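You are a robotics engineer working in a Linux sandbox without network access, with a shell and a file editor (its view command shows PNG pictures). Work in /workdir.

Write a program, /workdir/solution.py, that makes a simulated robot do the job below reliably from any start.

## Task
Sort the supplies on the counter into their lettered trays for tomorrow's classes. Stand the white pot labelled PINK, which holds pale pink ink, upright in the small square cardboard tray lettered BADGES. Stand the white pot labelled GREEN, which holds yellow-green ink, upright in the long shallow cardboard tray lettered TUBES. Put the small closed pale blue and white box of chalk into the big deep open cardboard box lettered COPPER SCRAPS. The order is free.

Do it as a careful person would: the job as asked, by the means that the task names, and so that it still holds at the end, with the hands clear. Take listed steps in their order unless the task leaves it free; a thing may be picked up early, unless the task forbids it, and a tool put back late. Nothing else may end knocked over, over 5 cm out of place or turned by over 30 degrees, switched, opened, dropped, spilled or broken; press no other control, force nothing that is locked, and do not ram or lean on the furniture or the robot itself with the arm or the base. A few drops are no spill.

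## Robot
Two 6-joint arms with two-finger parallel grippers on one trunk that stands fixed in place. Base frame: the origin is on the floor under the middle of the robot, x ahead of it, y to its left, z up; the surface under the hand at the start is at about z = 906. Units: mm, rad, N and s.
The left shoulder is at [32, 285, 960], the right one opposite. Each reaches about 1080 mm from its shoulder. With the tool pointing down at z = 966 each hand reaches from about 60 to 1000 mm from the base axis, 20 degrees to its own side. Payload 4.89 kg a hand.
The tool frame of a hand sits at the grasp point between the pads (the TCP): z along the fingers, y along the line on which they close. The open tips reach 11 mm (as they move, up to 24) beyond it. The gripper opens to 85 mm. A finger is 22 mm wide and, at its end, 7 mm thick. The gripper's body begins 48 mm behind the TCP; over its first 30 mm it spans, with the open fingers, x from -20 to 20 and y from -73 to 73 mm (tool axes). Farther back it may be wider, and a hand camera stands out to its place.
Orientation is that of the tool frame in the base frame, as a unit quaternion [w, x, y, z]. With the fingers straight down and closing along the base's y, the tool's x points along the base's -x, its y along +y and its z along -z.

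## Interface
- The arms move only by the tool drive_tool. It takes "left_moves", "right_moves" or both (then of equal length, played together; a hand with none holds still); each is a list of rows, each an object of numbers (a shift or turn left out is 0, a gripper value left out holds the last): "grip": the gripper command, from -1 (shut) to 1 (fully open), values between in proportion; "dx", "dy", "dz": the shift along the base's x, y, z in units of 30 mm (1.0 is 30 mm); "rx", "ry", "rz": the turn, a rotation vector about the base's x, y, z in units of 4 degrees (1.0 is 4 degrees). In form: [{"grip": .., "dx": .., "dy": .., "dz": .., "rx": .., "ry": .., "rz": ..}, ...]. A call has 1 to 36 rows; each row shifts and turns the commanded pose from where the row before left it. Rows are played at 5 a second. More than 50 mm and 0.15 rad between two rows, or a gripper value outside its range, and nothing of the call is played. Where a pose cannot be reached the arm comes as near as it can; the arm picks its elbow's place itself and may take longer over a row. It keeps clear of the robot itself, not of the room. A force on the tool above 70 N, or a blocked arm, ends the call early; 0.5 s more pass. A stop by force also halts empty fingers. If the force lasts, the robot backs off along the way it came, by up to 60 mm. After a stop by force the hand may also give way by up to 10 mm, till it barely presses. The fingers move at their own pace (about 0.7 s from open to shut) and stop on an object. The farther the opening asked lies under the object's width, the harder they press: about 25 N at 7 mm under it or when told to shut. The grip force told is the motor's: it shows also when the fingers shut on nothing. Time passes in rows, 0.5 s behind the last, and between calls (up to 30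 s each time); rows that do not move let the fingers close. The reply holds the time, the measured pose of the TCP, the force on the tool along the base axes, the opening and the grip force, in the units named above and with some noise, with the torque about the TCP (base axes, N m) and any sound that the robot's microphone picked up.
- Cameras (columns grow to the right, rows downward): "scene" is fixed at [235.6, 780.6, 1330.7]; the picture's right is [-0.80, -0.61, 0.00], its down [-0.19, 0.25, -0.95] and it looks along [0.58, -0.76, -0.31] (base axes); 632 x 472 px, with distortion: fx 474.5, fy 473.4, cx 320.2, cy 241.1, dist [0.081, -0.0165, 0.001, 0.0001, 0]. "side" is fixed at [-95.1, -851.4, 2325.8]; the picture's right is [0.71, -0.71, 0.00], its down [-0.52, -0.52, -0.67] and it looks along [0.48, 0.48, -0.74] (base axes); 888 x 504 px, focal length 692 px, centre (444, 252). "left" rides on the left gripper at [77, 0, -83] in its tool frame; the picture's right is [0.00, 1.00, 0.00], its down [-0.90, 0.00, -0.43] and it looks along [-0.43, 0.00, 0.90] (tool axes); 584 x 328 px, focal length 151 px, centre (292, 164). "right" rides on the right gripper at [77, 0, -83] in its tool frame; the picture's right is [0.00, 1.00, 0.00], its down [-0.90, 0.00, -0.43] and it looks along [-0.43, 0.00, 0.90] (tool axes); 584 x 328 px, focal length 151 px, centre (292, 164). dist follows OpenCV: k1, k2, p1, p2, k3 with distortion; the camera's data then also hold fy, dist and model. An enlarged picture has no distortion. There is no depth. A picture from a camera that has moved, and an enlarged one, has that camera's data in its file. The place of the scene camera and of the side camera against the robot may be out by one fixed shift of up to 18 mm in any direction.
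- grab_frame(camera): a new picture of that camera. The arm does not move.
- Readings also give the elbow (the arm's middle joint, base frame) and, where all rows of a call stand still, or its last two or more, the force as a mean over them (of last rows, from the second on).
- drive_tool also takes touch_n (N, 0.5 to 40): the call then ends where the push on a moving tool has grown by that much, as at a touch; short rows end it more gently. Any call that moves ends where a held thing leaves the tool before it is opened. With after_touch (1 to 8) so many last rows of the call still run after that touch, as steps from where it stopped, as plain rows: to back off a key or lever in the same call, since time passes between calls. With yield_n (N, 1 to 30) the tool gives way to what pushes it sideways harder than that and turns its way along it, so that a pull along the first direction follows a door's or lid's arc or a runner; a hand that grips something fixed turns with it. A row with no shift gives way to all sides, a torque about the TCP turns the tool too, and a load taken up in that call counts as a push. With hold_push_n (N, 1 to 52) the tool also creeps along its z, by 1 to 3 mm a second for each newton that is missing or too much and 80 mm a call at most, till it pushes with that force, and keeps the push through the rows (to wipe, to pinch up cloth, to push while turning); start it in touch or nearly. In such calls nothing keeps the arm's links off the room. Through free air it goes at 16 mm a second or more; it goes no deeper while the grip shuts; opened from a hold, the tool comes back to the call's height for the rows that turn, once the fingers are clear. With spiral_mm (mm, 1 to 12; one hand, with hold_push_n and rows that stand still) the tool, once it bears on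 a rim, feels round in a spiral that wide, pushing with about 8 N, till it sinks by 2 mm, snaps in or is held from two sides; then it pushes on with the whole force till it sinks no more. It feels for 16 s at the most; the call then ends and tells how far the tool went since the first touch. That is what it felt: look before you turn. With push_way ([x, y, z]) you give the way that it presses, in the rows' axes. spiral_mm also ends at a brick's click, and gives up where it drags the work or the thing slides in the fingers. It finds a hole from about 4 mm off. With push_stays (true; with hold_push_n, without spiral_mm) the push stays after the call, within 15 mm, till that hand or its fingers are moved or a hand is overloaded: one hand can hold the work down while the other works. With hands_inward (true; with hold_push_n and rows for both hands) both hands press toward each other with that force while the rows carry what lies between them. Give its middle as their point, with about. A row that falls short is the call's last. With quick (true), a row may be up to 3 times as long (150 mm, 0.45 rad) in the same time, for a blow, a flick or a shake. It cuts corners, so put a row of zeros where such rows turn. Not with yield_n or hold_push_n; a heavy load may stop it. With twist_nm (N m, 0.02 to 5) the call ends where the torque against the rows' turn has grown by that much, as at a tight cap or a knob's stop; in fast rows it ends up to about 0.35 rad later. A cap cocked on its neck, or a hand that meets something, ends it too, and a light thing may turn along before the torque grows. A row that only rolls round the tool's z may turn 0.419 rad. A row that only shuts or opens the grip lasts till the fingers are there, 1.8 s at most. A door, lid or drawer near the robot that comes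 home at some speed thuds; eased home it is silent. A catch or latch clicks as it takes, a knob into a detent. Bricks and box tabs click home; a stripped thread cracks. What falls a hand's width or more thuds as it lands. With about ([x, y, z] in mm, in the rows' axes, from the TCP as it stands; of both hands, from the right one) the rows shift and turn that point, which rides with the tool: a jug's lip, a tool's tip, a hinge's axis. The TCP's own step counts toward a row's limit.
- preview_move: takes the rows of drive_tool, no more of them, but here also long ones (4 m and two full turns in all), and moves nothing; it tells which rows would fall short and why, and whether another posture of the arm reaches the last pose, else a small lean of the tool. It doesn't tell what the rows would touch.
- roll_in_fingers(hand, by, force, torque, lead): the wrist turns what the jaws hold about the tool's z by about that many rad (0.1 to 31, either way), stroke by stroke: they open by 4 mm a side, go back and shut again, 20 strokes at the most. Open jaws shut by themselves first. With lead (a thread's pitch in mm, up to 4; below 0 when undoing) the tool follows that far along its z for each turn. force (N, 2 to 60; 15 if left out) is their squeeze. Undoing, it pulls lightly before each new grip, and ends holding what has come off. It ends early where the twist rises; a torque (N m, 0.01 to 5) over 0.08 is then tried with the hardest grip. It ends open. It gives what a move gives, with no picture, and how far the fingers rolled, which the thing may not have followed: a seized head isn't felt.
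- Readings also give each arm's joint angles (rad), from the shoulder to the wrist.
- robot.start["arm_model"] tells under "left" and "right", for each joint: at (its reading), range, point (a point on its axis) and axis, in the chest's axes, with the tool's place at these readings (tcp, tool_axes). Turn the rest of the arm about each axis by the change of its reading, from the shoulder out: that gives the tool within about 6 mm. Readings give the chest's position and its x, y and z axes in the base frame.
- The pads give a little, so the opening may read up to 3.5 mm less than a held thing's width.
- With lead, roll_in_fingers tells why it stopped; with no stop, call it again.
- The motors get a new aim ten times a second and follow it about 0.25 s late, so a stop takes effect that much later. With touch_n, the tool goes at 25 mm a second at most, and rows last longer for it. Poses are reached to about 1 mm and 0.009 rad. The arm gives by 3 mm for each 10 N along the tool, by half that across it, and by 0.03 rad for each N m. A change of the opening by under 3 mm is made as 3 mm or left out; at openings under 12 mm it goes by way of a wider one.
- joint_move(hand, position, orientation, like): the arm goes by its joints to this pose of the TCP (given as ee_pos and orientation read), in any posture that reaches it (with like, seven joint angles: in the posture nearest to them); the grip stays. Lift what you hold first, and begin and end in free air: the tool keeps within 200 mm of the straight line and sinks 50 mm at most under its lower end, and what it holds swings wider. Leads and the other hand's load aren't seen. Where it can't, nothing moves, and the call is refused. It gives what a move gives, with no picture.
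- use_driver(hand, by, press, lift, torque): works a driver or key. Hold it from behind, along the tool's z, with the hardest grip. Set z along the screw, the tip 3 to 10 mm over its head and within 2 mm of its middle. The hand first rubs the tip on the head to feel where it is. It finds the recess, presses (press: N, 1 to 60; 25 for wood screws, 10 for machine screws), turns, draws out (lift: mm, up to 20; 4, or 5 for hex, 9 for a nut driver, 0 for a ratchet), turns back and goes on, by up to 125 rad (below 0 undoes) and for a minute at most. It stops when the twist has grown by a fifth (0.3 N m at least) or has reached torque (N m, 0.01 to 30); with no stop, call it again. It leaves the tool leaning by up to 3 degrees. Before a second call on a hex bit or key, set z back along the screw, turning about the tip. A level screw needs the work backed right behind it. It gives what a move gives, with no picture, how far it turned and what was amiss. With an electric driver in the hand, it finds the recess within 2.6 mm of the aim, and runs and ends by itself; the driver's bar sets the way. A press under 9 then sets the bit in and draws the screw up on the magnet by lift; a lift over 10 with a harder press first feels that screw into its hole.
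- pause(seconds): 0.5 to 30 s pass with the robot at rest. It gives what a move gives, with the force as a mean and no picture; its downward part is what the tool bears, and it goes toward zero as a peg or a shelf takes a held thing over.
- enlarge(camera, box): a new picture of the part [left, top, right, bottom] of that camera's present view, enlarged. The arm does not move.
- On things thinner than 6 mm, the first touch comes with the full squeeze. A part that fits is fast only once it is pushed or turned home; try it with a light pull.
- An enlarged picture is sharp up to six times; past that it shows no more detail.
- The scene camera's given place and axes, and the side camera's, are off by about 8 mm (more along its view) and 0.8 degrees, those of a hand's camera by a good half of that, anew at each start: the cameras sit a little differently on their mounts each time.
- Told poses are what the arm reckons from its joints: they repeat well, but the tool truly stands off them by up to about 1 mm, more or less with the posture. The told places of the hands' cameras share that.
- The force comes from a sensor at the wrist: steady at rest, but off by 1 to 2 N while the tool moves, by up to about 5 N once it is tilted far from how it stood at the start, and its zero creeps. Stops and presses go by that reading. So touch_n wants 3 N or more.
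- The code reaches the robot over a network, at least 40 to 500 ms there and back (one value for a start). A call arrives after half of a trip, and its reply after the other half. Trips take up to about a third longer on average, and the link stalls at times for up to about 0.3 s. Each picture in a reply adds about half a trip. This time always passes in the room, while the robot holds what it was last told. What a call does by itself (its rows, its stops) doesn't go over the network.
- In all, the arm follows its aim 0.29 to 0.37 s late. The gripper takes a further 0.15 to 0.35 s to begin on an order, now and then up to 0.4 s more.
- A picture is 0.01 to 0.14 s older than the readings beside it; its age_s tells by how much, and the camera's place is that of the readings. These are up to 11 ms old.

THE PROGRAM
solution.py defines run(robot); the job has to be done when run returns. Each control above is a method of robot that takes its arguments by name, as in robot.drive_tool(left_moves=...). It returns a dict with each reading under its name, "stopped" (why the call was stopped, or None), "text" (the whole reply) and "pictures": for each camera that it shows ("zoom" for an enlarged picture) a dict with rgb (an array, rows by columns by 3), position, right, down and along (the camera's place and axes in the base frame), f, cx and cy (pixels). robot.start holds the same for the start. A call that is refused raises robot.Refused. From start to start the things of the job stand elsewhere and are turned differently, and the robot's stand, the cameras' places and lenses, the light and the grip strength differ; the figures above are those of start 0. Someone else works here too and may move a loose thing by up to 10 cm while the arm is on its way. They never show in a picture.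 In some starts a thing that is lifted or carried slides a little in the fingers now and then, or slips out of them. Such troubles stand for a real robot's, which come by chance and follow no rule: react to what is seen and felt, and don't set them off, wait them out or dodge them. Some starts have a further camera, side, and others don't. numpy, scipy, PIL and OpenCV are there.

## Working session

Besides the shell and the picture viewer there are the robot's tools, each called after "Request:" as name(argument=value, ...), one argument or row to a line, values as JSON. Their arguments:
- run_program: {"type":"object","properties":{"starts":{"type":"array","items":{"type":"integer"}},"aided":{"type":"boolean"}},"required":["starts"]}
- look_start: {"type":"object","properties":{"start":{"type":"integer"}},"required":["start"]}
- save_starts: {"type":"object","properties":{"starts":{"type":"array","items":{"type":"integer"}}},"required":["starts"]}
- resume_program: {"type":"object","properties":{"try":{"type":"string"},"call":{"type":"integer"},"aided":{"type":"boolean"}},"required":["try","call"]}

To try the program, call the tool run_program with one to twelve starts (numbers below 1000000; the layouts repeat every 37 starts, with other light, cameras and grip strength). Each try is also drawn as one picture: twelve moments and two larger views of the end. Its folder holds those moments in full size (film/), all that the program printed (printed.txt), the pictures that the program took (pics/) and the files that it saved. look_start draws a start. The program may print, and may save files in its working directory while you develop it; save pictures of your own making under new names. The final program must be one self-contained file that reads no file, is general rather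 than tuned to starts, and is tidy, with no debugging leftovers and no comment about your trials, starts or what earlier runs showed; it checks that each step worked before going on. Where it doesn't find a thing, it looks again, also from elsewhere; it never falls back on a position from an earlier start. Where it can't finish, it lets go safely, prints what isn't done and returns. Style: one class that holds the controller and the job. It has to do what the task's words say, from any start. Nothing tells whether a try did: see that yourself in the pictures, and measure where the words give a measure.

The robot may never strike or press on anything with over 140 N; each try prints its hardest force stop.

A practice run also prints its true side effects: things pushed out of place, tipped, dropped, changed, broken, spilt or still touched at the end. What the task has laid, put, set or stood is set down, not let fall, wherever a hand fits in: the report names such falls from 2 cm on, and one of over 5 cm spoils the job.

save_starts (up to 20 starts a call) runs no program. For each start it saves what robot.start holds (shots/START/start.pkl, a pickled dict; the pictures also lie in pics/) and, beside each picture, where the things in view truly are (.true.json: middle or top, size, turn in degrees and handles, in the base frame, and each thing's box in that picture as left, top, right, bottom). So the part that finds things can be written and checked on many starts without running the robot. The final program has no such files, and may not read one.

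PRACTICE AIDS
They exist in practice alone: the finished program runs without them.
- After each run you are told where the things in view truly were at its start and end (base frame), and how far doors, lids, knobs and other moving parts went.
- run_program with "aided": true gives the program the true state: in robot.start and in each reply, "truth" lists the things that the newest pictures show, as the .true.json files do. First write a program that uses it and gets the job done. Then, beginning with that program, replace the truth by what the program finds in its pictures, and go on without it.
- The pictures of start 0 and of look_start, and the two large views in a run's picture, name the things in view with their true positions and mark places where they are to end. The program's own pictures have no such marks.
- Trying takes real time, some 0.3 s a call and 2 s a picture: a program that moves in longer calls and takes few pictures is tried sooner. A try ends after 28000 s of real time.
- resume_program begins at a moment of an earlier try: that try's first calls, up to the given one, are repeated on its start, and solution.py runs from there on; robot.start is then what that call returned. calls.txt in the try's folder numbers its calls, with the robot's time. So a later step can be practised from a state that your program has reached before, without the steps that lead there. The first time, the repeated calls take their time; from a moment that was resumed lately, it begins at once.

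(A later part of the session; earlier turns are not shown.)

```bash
        expected = changed(plan.item, xy=pose[:2] - turned(offset[:2], pose[3]), yaw=pose[3],
                           top=pose[2] - offset[2] + plan.item.size[2])
        load = self.confirm([view], expected, expected=True)
        return (load if load.score > 0.5 else None), expected

    def holding(self, plan):
        least = 1.5 if plan.item.name in POTS else 70
        return self.state[plan.hand + "_opening"] > least and self.state[plan.hand + "_grasp_force"] > 3

    def pick_up(self, plan):
        """Lowers the fingers round the item and closes them; tells whether they hold it."""
        hand = plan.hand
        self.move({hand: plan.grasp + 35 * UP}, step=10)
        if not self.move({hand: plan.grasp}, step=4, touch_n=4):
            return False
        if not self.load_seen(plan, self.look(hand))[0] and self.tries[plan.item.name] < 2:
            return False
        if plan.item.name in POTS:
            return self.grip(hand, 0) < 14 and self.holding(plan)
        for opening in (75, 70):
            self.grip(hand, opening)
            if self.state[hand + "_grasp_force"] > 8:
                break
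        return self.holding(plan)

    def carry(self, plan, goal, load):
        """Carries the load to over the goal; tells whether it is still held."""
        path = self.carry_route(plan, self.pose[plan.hand], goal, load)[1]
        self.move({plan.hand: path}, step=20, turn=0.1)
        return self.holding(plan)

    def lower(self, plan, goal):
        """Lowers the load till it touches; tells whether that was at the height of the goal."""
        hand = plan.hand
        if self.move({hand: goal + 12 * UP}, step=5, touch_n=4):
            self.move({hand: goal - 12 * UP}, step=2.5, touch_n=3)
        return self.holding(plan) and self.pose[hand][2] < goal[2] + 24

    def deliver(self, plan):
        """Stands the held item in its tray, or back where it came from if that can't be done."""
        hand, name, place, load = plan.hand, plan.item.name, plan.place, plan.item
        if not self.carry(plan, place, load):
            return
        for _ in range(3):
            view = self.look(hand)
            seen, expected = self.load_seen(plan, view)
            self.things[name] = load = seen or expected
            self.watch(view, [other for other in SIZES if other != name])
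            offset = np.r_[turned(self.pose[hand][:2] - load.xy, -self.pose[hand][3]), plan.hold.offset[2]]
            places, costs = self.placings(hand, plan.item, changed(plan.hold, offset=offset))
            costs += (((places - self.pose[hand]) * [0.02, 0.02, 0, 2, 0, 0]) ** 2).sum(1)
            if costs.min() >= BLOCKED:
                break
            place = places[costs.argmin()]
            if self.carry(plan, place, load) and self.lower(plan, place):
                self.things[name] = changed(load, xy=place[:2] - turned(offset[:2], place[3]), yaw=place[3])
                return
            if not self.holding(plan):
                return
            self.rise(hand, 25)
        if self.carry(plan, plan.grasp, self.load_seen(plan, self.look(hand))[1]):
            self.lower(plan, plan.grasp)

    def transfer(self, plan):
        """One try at an item, which ends with the hand empty and above it."""
        hand, name = plan.hand, plan.item.name
        self.travel({other: PARK[other] for other in HANDS if other != hand})
        plan = self.line_up(plan)
        if plan:
            if self.pick_up(plan):
                self.deliver(plan)
            self.grip(hand, plan.hold.opening)
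            self.rise(hand, HOVER)
            self.things[name].top = self.resting_top(self.things[name])
        self.tries[name] += 1

    def in_place(self, name):
        item, tray = self.things.get(name), self.things.get(JOB[name])
        return bool(item and tray and outside(tray, item.xy) < -35)

    def sort(self):
        self.calibrate()
        failures = 0
        self.survey(failures)
        while True:
            plans = [self.plan(self.things[name]) for name, tray in JOB.items()
                     if name in self.things and tray in self.things and not self.in_place(name) and self.tries[name] < 6]
            plans = [plan for plan in plans if plan]
            if not plans:
                return
            plan = min(plans, key=lambda plan: plan.cost + 5 * self.tries[plan.item.name])
            self.transfer(plan)
            self.survey(0)

    def work(self):
        try:
            self.sort()
        except self.robot.Refused as refusal:
            print("The robot refused a call:", refusal)
        left = [name for name in JOB if not self.in_place(name)]
        for name in left:
            print(f"Not done: the {name} was not seen standing in the {JOB[name]}.")
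        if not left:
            print("Done: both pots and the chalk box are in their trays.")


def run(robot):
    Sorter(robot).work()
E
cat > dev/logged.py <<'E'


import pickle,contextlib,time,traceback
class Tap:
    def __init__(t,robot,s): t.r=robot;t.s=s;t.start=robot.start;t.Refused=robot.Refused
    def __getattr__(t,k): return getattr(t.r,k)
    def pic(t,r,camera,box):
        s=t.s;s.truth(r);p=dict(list(r['pictures'].values())[0]);p['rgb']=cv2.imencode('.png',p['rgb'])[1]
        tag=[f.name for f in traceback.extract_stack() if f.name not in('look','pic','enlarge','grab_frame','<listcomp>')][-1]
        s.rec.append(dict(tag=tag+' '+s.cur,hand=camera,box=box,pic=p,pose=s.pose[camera].copy(),opening=s.state[camera+'_opening'],truth=dict(s.T),things=dict(s.things),mount=s.mount[camera].copy(),tone=s.glass_tone.get(camera,0)))
        if tag!='calibrate' and not box: print('  pic',len(s.rec)-1,tag,camera)
        return r
    def enlarge(t,camera,box): return t.pic(t.r.enlarge(camera=camera,box=box),camera,box)
    def grab_frame(t,camera): return t.pic(t.r.grab_frame(camera=camera),camera,None)
class Logged(Sorter):
    def __init__(s,robot):
        s.rec=[];s.T={};s.quiet=True;s.cur=''
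        super().__init__(Tap(robot,s));s.quiet=False
    def truth(s,reply):
        for t in reply.get('truth') or []:
            n={'badge box':BADGES,'tube box':TUBES,'small cardboard box':SCRAPS}.get(t['name'],t['name'])
            c=np.array(t.get('centre',t.get('top')))
            if n=='mixing pot':
                P=[u for u in reply['truth'] if u['name']=='mixing pot']
                n=POTS[P.index(t)] if len(P)==2 else min(POTS,key=lambda k:np.linalg.norm(s.T[k].xy-c[:2]))
            if n in SIZES:
                new=SimpleNamespace(name=n,xy=c[:2],yaw=np.radians(t['yaw']),size=SIZES[n],top=t['foot_top_z'][1] if 'centre' in t else 906.+SIZES[n][2],tilt=t.get('tilt',0),z=c[2])
                old=s.T.get(n)
                if old and (np.linalg.norm(old.xy-new.xy)>2 or abs(old.top-new.top)>1.5):
                    h=min(HANDS,key=lambda h:np.linalg.norm(s.pose[h][:3]-c))
                    print('      ~',n,c,t['yaw'],'tilt',new.tilt,'rel',np.r_[turned(c[:2]-s.pose[h][:2],-s.pose[h][3]),c[2]-s.pose[h][2]].round(0))
                s.T[n]=new
    def read(s,r):
        old=dict(s.pose);o=s.state
        super().read(r)
        for h in HANDS:
            if not s.quiet and (np.abs(old[h]-s.pose[h]).max()>0.6 or abs(o[h+'_opening']-r[h+'_opening'])>1):
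                print(r['time'],h[0],s.pose[h][:3].round(0),s.pose[h][3:].round(2),'Fz',r[h+'_ft_force'][2],'o',r[h+'_opening'],r[h+'_grasp_force'])
        x=[('touch' if 'as much as was asked' in l else l[:200]) for l in r['text'].split('\n') if not l.startswith(('left_','right_','time','chest','left joints','right joints'))]
        if x: print('   !!',x)
        s.truth(r)
    def err(s,f):
        t=s.T.get(f.name)
        return '' if not t else 'err %s %.1f'%((f.xy-t.xy).round(1),0 if f.name in ROUND else np.degrees(wrapped(f.yaw-t.yaw,np.pi/(1+(f.name==BADGES)))))
    def find(s,views,name,**k):
        f=super().find(views,name,**k)
        if f.seen: print('    find',len(views),name,f.xy.round(0),'%.0f h%d score %.2f seen %.2f'%(np.degrees(f.yaw),f.size[2],f.score,f.seen),s.err(f))
        return f
    def confirm(s,views,guess,expected=False):
        f=super().confirm(views,guess,expected)
        if traceback.extract_stack(limit=2)[0].name not in('find','<listcomp>'): print('    held',f.name,'d',(f.xy-guess.xy).round(1),'dz %.1f score %.2f seen %.2f'%(f.top-guess.top,f.score,f.seen),s.err(f))
        return f
    def plan(s,item,*a):
        p=super().plan(item,*a)
        print('  plan',item.name,p and (p.hand,p.hold.offset.round(0),p.grasp[3:5].round(2),p.place[:4].round(1),round(p.cost)))
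        return p
    def transfer(s,plan):
        s.cur=plan.item.name;print('TRANSFER',s.cur);super().transfer(plan)
    def calibrate(s):
        super().calibrate();print('mount',{h:m.round(3) for h,m in s.mount.items()},s.glass_tone)
def run(robot):
    with open('log.txt','w') as f, contextlib.redirect_stdout(f):
        np.set_printoptions(suppress=True,linewidth=200,precision=3)
        s=Logged(robot)
        try: s.work()
        finally: pickle.dump(s.rec,open('rec.pkl','wb'))
    print(s.tries,open('log.txt').read().split('\n')[-2])
E
cat > dev/dettest.py <<'E'
from core import *
from rec import load
import glob,pickle,time,sys
from multiprocessing import Pool
cv2.setNumThreads(1)
RN={'pink pot':PINK,'green pot':GREEN}
def mk(s=0):
    st=pickle.load(open('shots/0/start.pkl','rb'));return Sorter(SimpleNamespace(start=st))
def view(e,r):
    h=r['hand'];e.pose[h]=r['pose'];e.state[h+'_opening']=r['opening']
    e.robot.grab_frame=lambda camera:{'pictures':{h:r['pic']}}
    return e.look(h)
def one(d):
    R=load(d);e=mk();out=[]
    for r in R: r['truth']={RN.get(n,n):changed(t,name=RN.get(n,n),top=float(t.top)) for n,t in r['truth'].items()}
    for h in HANDS:
        e.mount[h]=e.mount_error([view(e,r) for r in R if r['hand']==h and (r['tag']=='survey0.2' or r['tag']=='hover chalk box' and r['box'])][:2])
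        v=view(e,[r for r in R if r['hand']==h][0]);t=sample(v.tone,project(v,at_height(MAP[30:180:3,60:300:3],COUNTER)));e.glass_tone[h]=np.median(t[(t[...,0]>3.8)&(t[...,1]<.4)],axis=0)
    def rep(f,T): return '%s %.2f/%.0f'%(f.name[:3],f.score,np.linalg.norm(f.xy-T[f.name].xy)) if f.name in T else '-'
    for tag in sorted({r['tag'] for r in R if r['tag'].startswith('survey') and r['tag'].endswith('.0')}):
        rr=[r for r in R if r['tag']==tag]
        if tag not in('survey0.0',R[-1]['tag']):continue
        V=[view(e,r) for r in rr];T=rr[0]['truth'];e.things={} if tag=='survey0.0' else dict(T);row=[];t0=time.time()
        for n in SIZES:
            f=e.find(V,n);row.append(rep(f,T))
            if f.score>.38:e.things[n]=f
        out.append(' '.join([d[9:],tag,*row,'%.0fs'%(time.time()-t0)]))
    for r in R:
        if r['tag'].startswith('over'):
            n=r['tag'][5:];n=RN.get(n,n);e.things=dict(r['truth']);v=view(e,r)
            f=e.confirm([v],r['truth'][n],True);g=e.find([v],JOB[n],within=140);out[-1]+=' | '+rep(f,r['truth'])+' '+rep(g,r['truth'])+' s%.2f'%g.seen
    return out
if __name__=='__main__':
    with Pool(2) as p: print('\n'.join(sum(p.map(one,sorted(glob.glob('runs/004_*'))),[])))
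E
time python3 dev/dettest.py
```

```text
start0 survey0.0 GRE 0.63/3 PIN 0.80/1 cha 0.85/2 pig 0.57/1 COP 0.75/5 TUB 0.75/1 BAD 0.78/3 10s
start0 survey3.0 GRE 0.83/2 PIN 0.77/3 cha 0.89/4 pig 0.56/0 COP 0.75/5 TUB 0.76/1 BAD 0.73/2 11s | GRE 0.85/3 TUB 0.90/3 s0.56 | PIN 0.91/1 BAD 0.96/1 s0.45 | cha 1.00/1 COP 0.87/3 s0.52
start1 survey0.0 GRE 0.78/3 PIN 0.77/4 cha 0.83/3 pig 0.56/3 COP 0.74/8 TUB 0.75/4 BAD 0.73/5 10s
start1 survey3.0 GRE 0.79/6 PIN 0.70/6 cha 0.80/5 pig 0.60/2 COP 0.79/7 TUB 0.77/6 BAD 0.70/8 11s | GRE 0.83/1 TUB 0.92/1 s0.66 | PIN 0.96/2 BAD 0.92/4 s0.44 | cha 0.72/2 COP 0.86/0 s0.26
start10 survey0.0 GRE 0.76/4 PIN 0.74/2 cha 0.75/3 pig 0.51/3 COP 0.64/4 TUB 0.66/4 BAD 0.76/5 10s
start10 survey3.0 GRE 0.77/4 PIN 0.64/5 cha 0.75/3 pig 0.54/3 COP 0.66/3 TUB 0.69/5 BAD 0.61/4 11s | GRE 0.90/2 TUB 0.75/3 s0.62 | PIN 0.96/2 BAD 0.89/3 s0.33 | cha 0.98/0 COP 0.91/3 s0.58
start13 survey0.0 GRE 0.76/4 PIN 0.77/2 cha 0.90/2 pig 0.54/2 COP 0.83/6 TUB 0.77/6 BAD 0.81/4 11s
start13 survey4.0 GRE 0.80/5 PIN 0.77/4 cha 0.78/5 pig 0.57/2 COP 0.86/6 TUB 0.78/7 BAD 0.63/4 11s | GRE 0.95/2 TUB 0.85/4 s0.64 | PIN 1.00/1 BAD 0.92/2 s0.33 | cha 0.84/2 COP 0.90/3 s0.27
start14 survey0.0 GRE 0.73/1 PIN 0.75/2 cha 0.87/2 pig 0.58/4 COP 0.69/1 TUB 0.68/0 BAD 0.81/2 10s
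start14 survey3.0 GRE 0.79/1 PIN 0.75/2 cha 0.76/3 pig 0.59/3 COP 0.74/0 TUB 0.75/1 BAD 0.70/3 10s | GRE 0.99/0 TUB 0.99/1 s0.67 | PIN 0.99/1 BAD 0.94/1 s0.38 | cha 0.93/1 COP 0.86/2 s0.26
start18 survey0.0 GRE 0.78/3 PIN 0.80/1 cha 0.86/2 pig 0.54/1 COP 0.76/7 TUB 0.77/4 BAD 0.79/3 10s
start18 survey3.0 GRE 0.79/1 PIN 0.78/2 cha 0.86/5 pig 0.53/2 COP 0.78/7 TUB 0.80/4 BAD 0.73/4 10s | GRE 0.95/1 TUB 0.87/2 s0.67 | PIN 0.91/2 BAD 0.99/2 s0.41 | cha 0.98/0 COP 0.79/4 s0.53
start2 survey0.0 GRE 0.79/4 PIN 0.82/3 cha 0.85/3 pig 0.48/7 COP 0.72/4 TUB 0.78/2 BAD 0.80/3 10s
start2 survey3.0 GRE 0.83/1 PIN 0.73/2 cha 0.82/2 pig 0.58/1 COP 0.78/4 TUB 0.78/3 BAD 0.74/4 11s | GRE 0.88/1 TUB 0.82/5 s0.67 | PIN 1.00/1 BAD 0.87/5 s0.38 | cha 0.84/1 COP 0.84/4 s0.32
start5 survey0.0 GRE 0.76/3 PIN 0.79/2 cha 0.85/1 pig 0.61/1 COP 0.78/5 TUB 0.76/5 BAD 0.78/2 10s
start5 survey3.0 GRE 0.70/6 PIN 0.71/3 cha 0.85/3 pig 0.59/1 COP 0.80/5 TUB 0.83/5 BAD 0.70/4 10s | GRE 1.00/1 TUB 0.93/1 s0.48 | PIN 0.94/1 BAD 0.00/0 s0.00 | cha 1.00/1 COP 0.83/4 s0.52
start8 survey0.0 GRE 0.74/1 PIN 0.81/2 cha 0.87/1 pig 0.57/2 COP 0.77/3 TUB 0.80/3 BAD 0.71/2 10s
start8 survey3.0 GRE 0.82/3 PIN 0.75/2 cha 0.90/3 pig 0.61/1 COP 0.80/2 TUB 0.78/3 BAD 0.68/2 11s | GRE 0.84/1 TUB 0.89/4 s0.56 | cha 1.00/0 COP 0.80/7 s0.52 | PIN 1.00/2 BAD 0.56/6 s0.31
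start9 survey0.0 GRE 0.78/4 PIN 0.77/3 cha 0.78/1 pig 0.55/1 COP 0.73/3 TUB 0.72/4 BAD 0.78/2 11s
start9 survey3.0 GRE 0.73/2 PIN 0.72/1 cha 0.76/5 pig 0.57/1 COP 0.74/3 TUB 0.73/3 BAD 0.68/5 12s | GRE 0.99/1 TUB 0.95/0 s0.62 | PIN 0.98/1 BAD 0.92/2 s0.25 | cha 0.96/1 COP 0.94/3 s0.29
real	2m24.007s
user	3m54.289s
sys	0m2.717s
```

```bash
cd /workdir && ls . dev runs && wc dev/core.py && sed -n 1,420p dev/core.py
```

```text
.:
dev
pics
runs
shots
solution.py
start0

dev:
aided.py
ba.pkl
ba.py
bad.py
caltest.py
col.py
core.py
det.pkl
detstat.py
dettest.py
fing.py
hood.py
logged.py
m1.png
m2.png
m3.png
mont.py
old
percep.py
plantest.py
rec.py
summ.py
tri.py

runs:
002_start4
003_start3
004_start0
004_start1
004_start10
004_start13
004_start14
004_start18
004_start2
004_start5
004_start8
004_start9
  740  4934 40537 dev/core.py
"""Sorts two pots of ink and a box of chalk into their cardboard trays.

Things are found with the hand cameras, by fitting their known shapes to edges and colours.
The pots are wider than the jaws and are pinched by the wall; the chalk box is taken across
its width. The tool leans forward in every hold, since the trays are out of reach otherwise.

Lengths are in mm and angles in rad. A pose of the tool is [x, y, z, yaw, pitch, roll]: with
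all angles zero the fingers point down, and pitch leans them about the line they close on.
"""
import itertools
from types import SimpleNamespace

import cv2
import numpy as np
from scipy.optimize import minimize
from scipy.spatial.transform import Rotation

PINK, GREEN, CHALK, JAR = "PINK pot", "GREEN pot", "chalk box", "pigment jar"
BADGES, TUBES, SCRAPS = "BADGES tray", "TUBES tray", "COPPER SCRAPS box"
JOB = {PINK: BADGES, GREEN: TUBES, CHALK: SCRAPS}
TRAYS, POTS, ROUND = (BADGES, TUBES, SCRAPS), (PINK, GREEN), (PINK, GREEN, JAR)
SIZES = {GREEN: (94, 94, 80), PINK: (94, 94, 80), CHALK: (120, 80, 75), JAR: (60, 60, 95),
         SCRAPS: (300, 250, 125), TUBES: (300, 180, 50), BADGES: (150, 150, 40)}
CHALK_ON_END = (80, 75, 120)
COLOUR_DEPTH = {PINK: 30, GREEN: 30, JAR: 55}  # how far under its top a thing shows its colour
FLOORS = {BADGES: 4, TUBES: 4, SCRAPS: 9}  # over the counter; scraps of copper lie in the big box
COUNTER, CARD = 906.0, 4.0
OVERHANGS = ((850, -2000, 1405), (820, 470, 1220))  # near low corners of the hood and its rollers

HANDS = ("left", "right")
UPPER_ARM, FOREARM, WRIST_SIDE, WRIST_LINK, TOOL = 425.0, 392.0, 127.0, 100.0, 242.0
OPEN, POT_OPEN = 85.0, 36.0
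FINGERS_DOWN = np.diag([-1.0, 1.0, -1.0])
UP = np.array([0, 0, 1.0, 0, 0, 0])
HOVER = 48.0
BLOCKED = 1000.0  # cost of a pose that collides or is out of reach
PARK = {"left": (480, 480, 1200, 0, 0.3, 0), "right": (480, -480, 1200, 0, 0.3, 0)}
LOOKOUTS = ({"left": (630, 170, 1260, 0, 0.45, 0), "right": (630, -270, 1260, 0, 0.45, 0)},
            {"left": (830, 330, 1190, -0.3, 0.5, 0), "right": (760, -90, 1230, -0.2, 0.4, 0)},
            {"left": (600, 0, 1200, 0, 0.3, 0), "right": (620, -450, 1200, 0.3, 0.3, 0)})
COUNTER_ZOOM, FINGER_ZOOM = [146, 60, 438, 224], [170, 150, 414, 287]

MAP_STEP = 3.0
MAP = np.moveaxis(np.mgrid[550:1270:MAP_STEP, -690:570:MAP_STEP], 0, -1)


def unit(vectors):
    return vectors / np.linalg.norm(vectors, axis=-1, keepdims=True)


def turned(xy, angle):
    c, s = np.cos(angle), np.sin(angle)
    return np.stack([c * xy[..., 0] - s * xy[..., 1], s * xy[..., 0] + c * xy[..., 1]], -1)


def wrapped(angle, period=2 * np.pi):
    return (angle + period / 2) % period - period / 2


def at_height(xy, z):
    return np.concatenate([xy, np.broadcast_to(z, xy.shape[:-1])[..., None]], -1)


def changed(record, **fields):
    return SimpleNamespace(**{**vars(record), **fields})


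def tool_axes(poses):
    angles = np.asarray(poses, float)[..., [3, 5, 4]] * [1, 1, -1]
    return Rotation.from_euler("ZXY", angles).as_matrix() @ FINGERS_DOWN


def tip_reach(opening):
    """How far the fingertips stand beyond the TCP."""
    return np.interp(opening, [0, 20, 40, 60, 85], [24, 24, 22.5, 19, 11])


def outside(thing, xy):
    """Distance of points from a thing's footprint, negative inside it."""
    local = turned(xy - thing.xy, -thing.yaw)
    if thing.name in ROUND:
        return np.linalg.norm(local, axis=-1) - thing.size[0] / 2
    beyond = np.abs(local) - np.divide(thing.size[:2], 2)
    return np.linalg.norm(np.maximum(beyond, 0), axis=-1) + np.minimum(beyond.max(-1), 0)


def outline(thing, spacing):
    """Points round a thing's footprint and their outward normals, in its own axes."""
    if thing.name in ROUND:
        angles = np.linspace(0, 2 * np.pi, int(np.pi * thing.size[0] / spacing), endpoint=False)
        normals = np.column_stack([np.cos(angles), np.sin(angles)])
        return normals * thing.size[0] / 2, normals
    points, normals = [], []
    for side in range(4):
        depth, width = thing.size[side % 2], thing.size[1 - side % 2]
        count = int(width / spacing)
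        along = ((np.arange(count) + 0.5) / count - 0.5) * width
        points.append(turned(np.column_stack([np.full(count, depth / 2), along]), side * np.pi / 2))
        normals.append(turned(np.tile([1.0, 0.0], (count, 1)), side * np.pi / 2))
    return np.vstack(points), np.vstack(normals)


def project(view, points):
    local = (points - view.eye) @ view.axes.T
    return view.centre + view.f * local[..., :2] / np.maximum(local[..., 2:], 1)


def sample(image, pixels):
    grid = np.clip(pixels, -9, 9999).astype(np.float32).reshape(len(pixels), -1, 2)
    return cv2.remap(image, grid, None, cv2.INTER_LINEAR).reshape(pixels.shape[:-1] + image.shape[2:])


def slope(view, pixels, directions):
    """Change of the Lab colour per pixel along the directions."""
    return sum(sample(image, pixels) * directions[..., k:k + 1] for k, image in enumerate(view.slopes))


def edge_normals(view, points, tangents):
    return turned(unit(project(view, points + tangents) - project(view, points) + 1e-9), np.pi / 2)


def coloured(name, tone):
    """Whether tones, taken against that of the glass slab, fit the named thing."""
    light, warm, green = np.moveaxis(tone, -1, 0)
    if name == GREEN:
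        return (warm > 0.3) & (green > 0.21 * warm)
    if name == PINK:
        return (warm > 0.06) & (warm < 0.5) & (green < -0.015) & (light > -0.8)
    if name == CHALK:
        return (warm < 0.08) & (light + 3 * np.maximum(-warm, 0) - 6 * green > 0.15) & (light > -0.7)
    if name == JAR:
        return (warm > 0.5) & (green < -0.02)
    return (warm > 0.45) & (green > 0.02 * warm) & (green < 0.19 * warm)


class Sorter:
    def __init__(self, robot):
        self.robot = robot
        self.state = None
        self.pose = {}
        self.things = {}
        self.glass_tone = {}
        self.mount = {hand: np.zeros(4) for hand in HANDS}
        self.base = {hand: np.add(robot.start["arm_model"][hand]["point"][0], robot.start["chest position"])
                     for hand in HANDS}
        self.tries = dict.fromkeys(JOB, 0)
        self.read(robot.start)

    # Motion

    def read(self, reply):
        """Takes over the readings; yaw is unwrapped to follow the winding of the wrist."""
        self.state = reply
        for hand in HANDS:
            w, x, y, z = reply[hand + "_orientation"]
            axes = Rotation.from_quat([x, y, z, w]).as_matrix()
            yaw, roll, pitch = Rotation.from_matrix(axes @ FINGERS_DOWN).as_euler("ZXY")
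            joints = reply[hand + "_joint angles"]
            wound = (joints[0] - joints[-1]) * (1 if hand == "right" else -1)
            self.pose[hand] = np.r_[reply[hand + "_ee_pos"], wound + wrapped(yaw - wound), -pitch, roll]

    def move(self, paths, step=40.0, turn=0.13, **options):
        """Leads each given hand along its poses, easing in and out; tells whether all arrived."""
        tracks = {}
        for hand, path in paths.items():
            path = np.vstack([self.pose[hand], path])
            legs = np.diff(path, axis=0)
            rows = np.maximum(np.linalg.norm(legs[:, :3], axis=1) / step, np.abs(legs[:, 3:]).sum(1) / turn)
            tracks[hand] = path, np.r_[0, np.cumsum(rows + 1e-6)]
        count = int(np.ceil(max(marks[-1] for _, marks in tracks.values()))) + 2
        pace = np.minimum(np.minimum(np.arange(count), np.arange(count)[::-1]) + 1, 3)
        progress = np.r_[0, np.cumsum(pace)] / pace.sum()
        moves = {}
        for hand, (path, marks) in tracks.items():
            poses = np.column_stack([np.interp(progress * marks[-1], marks, column) for column in path.T])
            axes = tool_axes(poses)
            turns = Rotation.from_matrix(axes[1:] @ axes[:-1].transpose(0, 2, 1)).as_rotvec(degrees=True)
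            moves[hand + "_moves"] = [dict(zip(("dx", "dy", "dz", "rx", "ry", "rz"), row.tolist()))
                                      for row in np.c_[np.diff(poses[:, :3], axis=0) / 30, turns / 4]]
        for first in range(0, count, 36):
            batch = {key: rows[first:first + 36] for key, rows in moves.items()}
            self.read(self.robot.drive_tool(**batch, **options))
            if self.state["stopped"]:
                return False
        return all(np.linalg.norm(self.pose[hand][:3] - path[-1, :3]) < 6 for hand, (path, _) in tracks.items())

    def travel(self, goals):
        """Takes empty hands to their goals over the things on the counter."""
        paths = {}
        for hand, goal in goals.items():
            start, goal, opening = self.pose[hand], np.array(goal, float), self.state[hand + "_opening"]
            way = np.linalg.norm((goal - start) * [1, 1, 1, 100, 100, 100])
            if way > 3:
                home = unit((self.base[hand] - (start + goal)[:3] / 2)[:2])
                routes = [self.route(start, goal, opening, np.r_[pull * home, min(way / 4, 50)])
                          for pull in (0, 80, 160, 240)]
                costs = [self.pose_cost(hand, route[2:-2], opening).max() + k / 2 for k, route in enumerate(routes)]
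                paths[hand] = np.vstack([routes[np.argmin(costs)], goal])
        return not paths or self.move(paths)

    def rise(self, hand, height):
        return self.move({hand: self.pose[hand] + height * UP}, step=20)

    def grip(self, hand, opening):
        """Drives the jaws to an opening and gives the one they came to."""
        self.read(self.robot.drive_tool(**{hand + "_moves": [{"grip": 2 * opening / OPEN - 1}, {}, {}]}))
        return self.state[hand + "_opening"]

    # Pictures

    def look(self, hand, box=None):
        """A new view from a hand's camera, enlarged to the box if one is given."""
        reply = self.robot.enlarge(camera=hand, box=box) if box else self.robot.grab_frame(camera=hand)
        picture = reply["pictures"]["zoom" if box else hand]
        rgb = np.asarray(picture["rgb"], np.float32)
        lab = cv2.cvtColor(cv2.GaussianBlur(rgb / 255, (0, 0), 0.7), cv2.COLOR_RGB2Lab)
        view = SimpleNamespace(pose=self.pose[hand], f=picture["f"], eye=np.array(picture["position"]),
                               centre=np.array([picture["cx"], picture["cy"]]) - 0.5,
                               axes=np.array([picture[key] for key in ("right", "down", "along")]),
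                               slopes=[cv2.Scharr(lab, -1, *order, scale=1 / 32) for order in ((1, 0), (0, 1))])
        view = self.remounted(view, self.mount[hand])
        view.free = self.free_pixels(view, self.state[hand + "_opening"])
        grain = ((view.slopes[0] + 1j * view.slopes[1]) ** 2).sum(-1)
        grain *= view.free / (np.abs(grain) + 2)
        view.grain = cv2.GaussianBlur(np.dstack([grain.real, grain.imag]), (0, 0), 1.0)
        red, green, blue = np.moveaxis(np.log(cv2.GaussianBlur(rgb, (0, 0), 1.0) + 10), -1, 0)
        view.tone = np.dstack([(red + green + blue) / 3, red - blue, green - (red + blue) / 2])
        view.tone -= self.glass_tone.get(hand, 0)
        return view

    @staticmethod
    def remounted(view, mount):
        """The view with its camera shifted along its own axes and rolled about its line of sight."""
        return changed(view, eye=view.eye + mount[:3] @ view.axes,
                       axes=Rotation.from_rotvec([0, 0, mount[3]]).as_matrix() @ view.axes)

    @staticmethod
    def free_pixels(view, opening):
        """Mask of the pixels that the gripper doesn't hide."""
        tip, half = tip_reach(opening), opening / 2
        finger = [(half, tip), (half + 8, tip), (half + 15, tip - 15), (half + 15, tip - 40), (half, tip - 40)]
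        links = [(half, tip - 38), (half + 20, tip - 36), (48 + half * 0.7, -40 - half / 8), (78, -85), (3, -85)]
        palm = [(0, -46), (20, -46), (40, -85), (0, -85)]
        free = np.ones(view.slopes[0].shape[:2], np.float32)
        for part, side in itertools.product((finger, links, palm), (-1, 1)):
            corners = np.array([(x * (11 if z > tip - 35 else 18), y * side, z) for y, z in part for x in (-1, 1)])
            pixels = project(view, view.pose[:3] + corners @ tool_axes(view.pose).T)
            cv2.fillConvexPoly(free, cv2.convexHull(pixels.round().astype(np.int32)), 0)
        return cv2.erode(free, np.ones((7, 7)), borderType=cv2.BORDER_CONSTANT, borderValue=0)

    def mount_error(self, views):
        """How the camera truly sits, from the outlines of the dark open fingers in its views."""
        edges = []
        for side in (-1, 1):
            edges += [(-11, side * OPEN / 2, z, 0, 0, -side) for z in np.linspace(-24, 5, 14)]
            edges += [(x, side * OPEN / 2, 10.5, -side, 0, 0) for x in np.linspace(-6, 6, 8)]
            edges += [(10.5, side * (OPEN / 2 + y), 8.7, 0, -1, 0) for y in np.linspace(1, 6, 8)]
        edges = np.array(edges)

        def contrast(mount, shifts=np.zeros((1, 3))):
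            total = 0
            for view in views:
                view, axes = self.remounted(view, mount), tool_axes(view.pose)
                points = view.pose[:3] + edges[:, :3] @ axes.T
                normals = edge_normals(view, points, edges[:, 3:] @ axes.T)
                rise = slope(view, project(view, points - (shifts @ view.axes)[:, None]), normals)[..., 0]
                total += (rise / (np.abs(rise) + 10)).mean(1)
            return total

        shifts = np.mgrid[-14:14:0.8, -14:14:0.8, -20:20:1.6].reshape(3, -1).T
        rough = np.r_[shifts[contrast(np.zeros(4), shifts).argmax()], 0]
        simplex = rough + np.vstack([np.zeros(4), np.diag([0.5, 0.5, 1, 0.005])])
        return minimize(lambda mount: -contrast(mount)[0], rough, method="Nelder-Mead",
                        options={"initial_simplex": simplex}).x

    def calibrate(self):
        """Learns each hand camera's mount, against two backgrounds, and its colour cast."""
        views = {hand: [] for hand in HANDS}
        for pitch in (0.05, 0.8):
            self.travel({hand: np.r_[LOOKOUTS[0][hand][:4], pitch, 0] for hand in HANDS})
            for hand in HANDS:
                views[hand].append(self.look(hand, FINGER_ZOOM))
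        self.travel(LOOKOUTS[0])
        for hand in HANDS:
            self.mount[hand] = self.mount_error(views[hand])
            view = self.look(hand)
            tones = sample(view.tone, project(view, at_height(MAP[30:180:3, 60:300:3], COUNTER)))
            self.glass_tone[hand] = np.median(tones[(tones[..., 0] > 3.8) & (tones[..., 1] < 0.4)], axis=0)

    # Finding things

    def resting_top(self, thing):
        """Height of a thing's top when it stands on whatever lies under it."""
        floors = [FLOORS[tray.name] for tray in self.things.values()
                  if tray.name in TRAYS and thing.name in JOB and outside(tray, thing.xy) < 0]
        return COUNTER + max(floors, default=0) + thing.size[2]

    @staticmethod
    def guesses(view, shape):
        """Likely places of a shape: its outline and colour are slid over a plan view at its height."""
        top = COUNTER + shape.size[2]
        pixels = project(view, at_height(MAP, top))
        grain = sample(view.grain, pixels) @ [1, 1j]
        facing = turned(np.array([1.0, 0.0]), np.angle(grain) / 2)
        angle = 2 * np.arctan2(*[(np.gradient(pixels, axis=axis) * facing).sum(-1) for axis in (1, 0)])
        layers = [cv2.GaussianBlur(np.float32(np.abs(grain) * wave(angle)), (0, 0), 0.8) for wave in (np.cos, np.sin)]
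        layers.append(sample(coloured(shape.name, view.tone) * view.free,
                             project(view, at_height(MAP, top - COLOUR_DEPTH.get(shape.name, 0)))))
        points, normals = outline(shape, MAP_STEP)
        middle = int(np.hypot(*shape.size[:2]) / 2 / MAP_STEP) + 2
        square = shape.size[0] == shape.size[1]
        yaws = [0.0] if shape.name in ROUND else np.radians(np.arange(0, 90 if square else 180, 5))
        scores = []
        for yaw in yaws:
            cells = (turned(points, yaw) / MAP_STEP + middle).round().astype(np.int32)
            angle = 2 * (np.arctan2(normals[:, 1], normals[:, 0]) + yaw)
            kernels = np.zeros((3, 2 * middle + 1, 2 * middle + 1), np.float32)
            kernels[:2, cells[:, 0], cells[:, 1]] = np.cos(angle), np.sin(angle)
            cv2.fillConvexPoly(kernels[2], cv2.convexHull(cells[:, ::-1].copy()), 1)
            even, odd, colour = (cv2.filter2D(layer, -1, kernel, borderType=cv2.BORDER_CONSTANT)
                                 for layer, kernel in zip(layers, kernels))
            scores.append((even + odd) * (0.1 + colour / kernels[2].sum()))
        score, best_yaw = np.max(scores, 0), np.argmax(scores, 0)
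        for _ in range(4):
            cell = np.unravel_index(score.argmax(), score.shape)
            yield changed(shape, xy=MAP[cell], yaw=yaws[best_yaw[cell]], top=top)
            score[np.linalg.norm(MAP - MAP[cell], axis=-1) < 20] = -1

    @staticmethod
    def model_edges(view, thing):
        """Points on the edges that a thing turns to the camera, their tangents, and which bound its image."""
        height, girth = float(thing.size[2]), sum(thing.size[:2])
        rim, normals = outline(thing, girth / 32)
        eye = turned(view.eye[:2] - thing.xy, -thing.yaw)
        upper, lower = (0.86, 1) if thing.name == JAR else (1, 0.87) if thing.name in POTS else (1, 1)
        overhang = (1 - lower) * thing.size[0] / 2 * (view.eye[2] - thing.top + height) / height
        front = ((eye - rim * lower) * normals).sum(1) > overhang + 10
        level = at_height(turned(normals, np.pi / 2), 0.0)
        points = [at_height(rim * upper, 0.0), at_height(rim[front][::2] * lower, -height)]
        tangents = [level, level[front][::2]]
        if front.any():
            corners = rim if thing.name in ROUND else np.array([(-1, -1), (-1, 1), (1, -1), (1, 1)]) * rim.max(0)
            bearing = np.angle(((corners - eye) @ [1, 1j]) / (-eye @ [1, 1j]))
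            for corner in corners[[bearing.argmin(), bearing.argmax()]]:
                side = np.linspace(np.r_[corner, 0], np.r_[corner * lower, -height], 3 + int(24 * height / girth))
                points.append(side[1:-1])
                tangents.append(unit(np.diff(side, axis=0))[1:])
        points = np.vstack(points)
        return points, np.vstack(tangents), np.r_[~front, np.ones(len(points) - len(rim), bool)]

    def in_sight(self, view, points, name):
        """Which points of the named thing are hidden neither by the gripper nor by other things."""
        seen = sample(view.free, project(view, points)) > 0.5
        rays = view.eye - points
        for thing in self.things.values():
            if thing.name != name:
                share = np.clip((thing.top - points[:, 2]) / np.maximum(rays[:, 2], 1), 0, 1)
                depth = outside(thing, np.linspace(points, points + share[:, None] * rays, 12)[..., :2])
                seen &= (depth.min(0) > 0) | (depth.max(0) < 0)
        return seen

    def fit(self, view, guess):
        """Draws a guess onto the nearest edges of a view and rates it; None if too little is in sight."""
        def placed(state, points):
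            return np.c_[turned(points[:, :2], state[3]), points[:, 2]] + state[:3]

        points, tangents, bounding = self.model_edges(view, guess)
        state = first = np.r_[guess.xy, guess.top, guess.yaw]
        seen = self.in_sight(view, placed(state, points), guess.name)
        if seen.mean() < 0.25 or not bounding[seen].any():
            return None
        points, tangents, bounding = points[seen], tangents[seen], bounding[seen]
        scale = view.f / np.maximum((placed(state, points) - view.eye) @ view.axes[2], 1)
        stiffness = np.array([0.02, 0.02, 3.0, 1e9 if guess.name in ROUND else 100.0])
        steps = np.linspace(-1, 1, 41)
        for reach in (9, 6, 4, 3, 2, 2):
            pixels = project(view, placed(state, points))
            normals = edge_normals(view, placed(state, points), placed(state * [0, 0, 0, 1], tangents))
            width = reach * scale + 1.2
            probes = pixels[:, None] + np.outer(width, steps)[..., None] * normals[:, None]
            across, along = (np.linalg.norm(slope(view, probes, way[:, None]), axis=-1)
                             for way in (normals, turned(normals, np.pi / 2)))
            peaks = (across >= np.roll(across, 1, 1)) & (across >= np.roll(across, -1, 1)) & (np.abs(steps) < 1)
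            sharp = np.maximum(across - 1.5 * along, 0) * peaks
            pick = np.argmax(np.sqrt(sharp) * (1 - 0.5 * steps ** 2), 1)
            power = sharp[np.arange(len(pick)), pick] ** 2
            weight = power / (power + 0.64) / (1 + (2 * steps[pick]) ** 4)
            rates = np.column_stack([((project(view, placed(state + nudge, points)) - pixels) * normals).sum(1)
                                     for nudge in np.eye(4) * 1e-3]) / 1e-3
            pull = rates.T @ (weight * steps[pick] * width) + stiffness * (first - state)
            state = state + np.linalg.solve(rates.T @ (rates * weight[:, None]) + np.diag(stiffness), pull)
        match = weight.mean()
        if guess.name in TRAYS:
            outward = normals * (np.sign(((pixels - project(view, state[:3])) * normals).sum(1)) * (width + 1))[:, None]
            inner, outer = (coloured(guess.name, sample(view.tone, pixels + way * outward)) for way in (-1, 1))
            match *= min(1, 0.3 + (inner & ~outer)[bounding].mean())
        return changed(guess, xy=state[:2], top=state[2], yaw=state[3], match=match, seen=seen.mean(),
                       detail=seen.mean() * match ** 4 / np.linalg.norm(state[:3] - view.eye) ** 4 * view.f)

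    def colour_hits(self, view, thing):
        """For spots in sight where a thing should show its colour, whether it does."""
        rim, depth = turned(outline(thing, 10)[0], thing.yaw), COLOUR_DEPTH.get(thing.name, 0)
        points = at_height(thing.xy + np.vstack([rim * k for k in (0.3, 0.55, 0.7, 0.85)]), thing.top - depth)
        rays = view.eye - points
        mouth = points + rays * depth / np.maximum(rays[:, 2:], 1)
        seen = self.in_sight(view, mouth, thing.name)
        if thing.name in POTS:
            seen &= outside(thing, mouth[:, :2]) < -4
        for item in self.things.values():
            if thing.name in TRAYS and item.name in JOB:
                seen &= outside(item, points[:, :2]) > 0
        return coloured(thing.name, sample(view.tone, project(view, points)))[seen]

    def confirm(self, views, guess, expected=False):
        """Fits a guess in all views; gives the mean of the fits with a score from 0 to 1."""
        fits = [(view, fit) for view in views if (fit := self.fit(view, guess))]
        if not fits:
            return changed(guess, score=0.0, seen=0.0)
        hits = np.concatenate([self.colour_hits(view, fit) for view, fit in fits])
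        colour = (hits.sum() + 5 * expected) / (len(hits) + 5)
```

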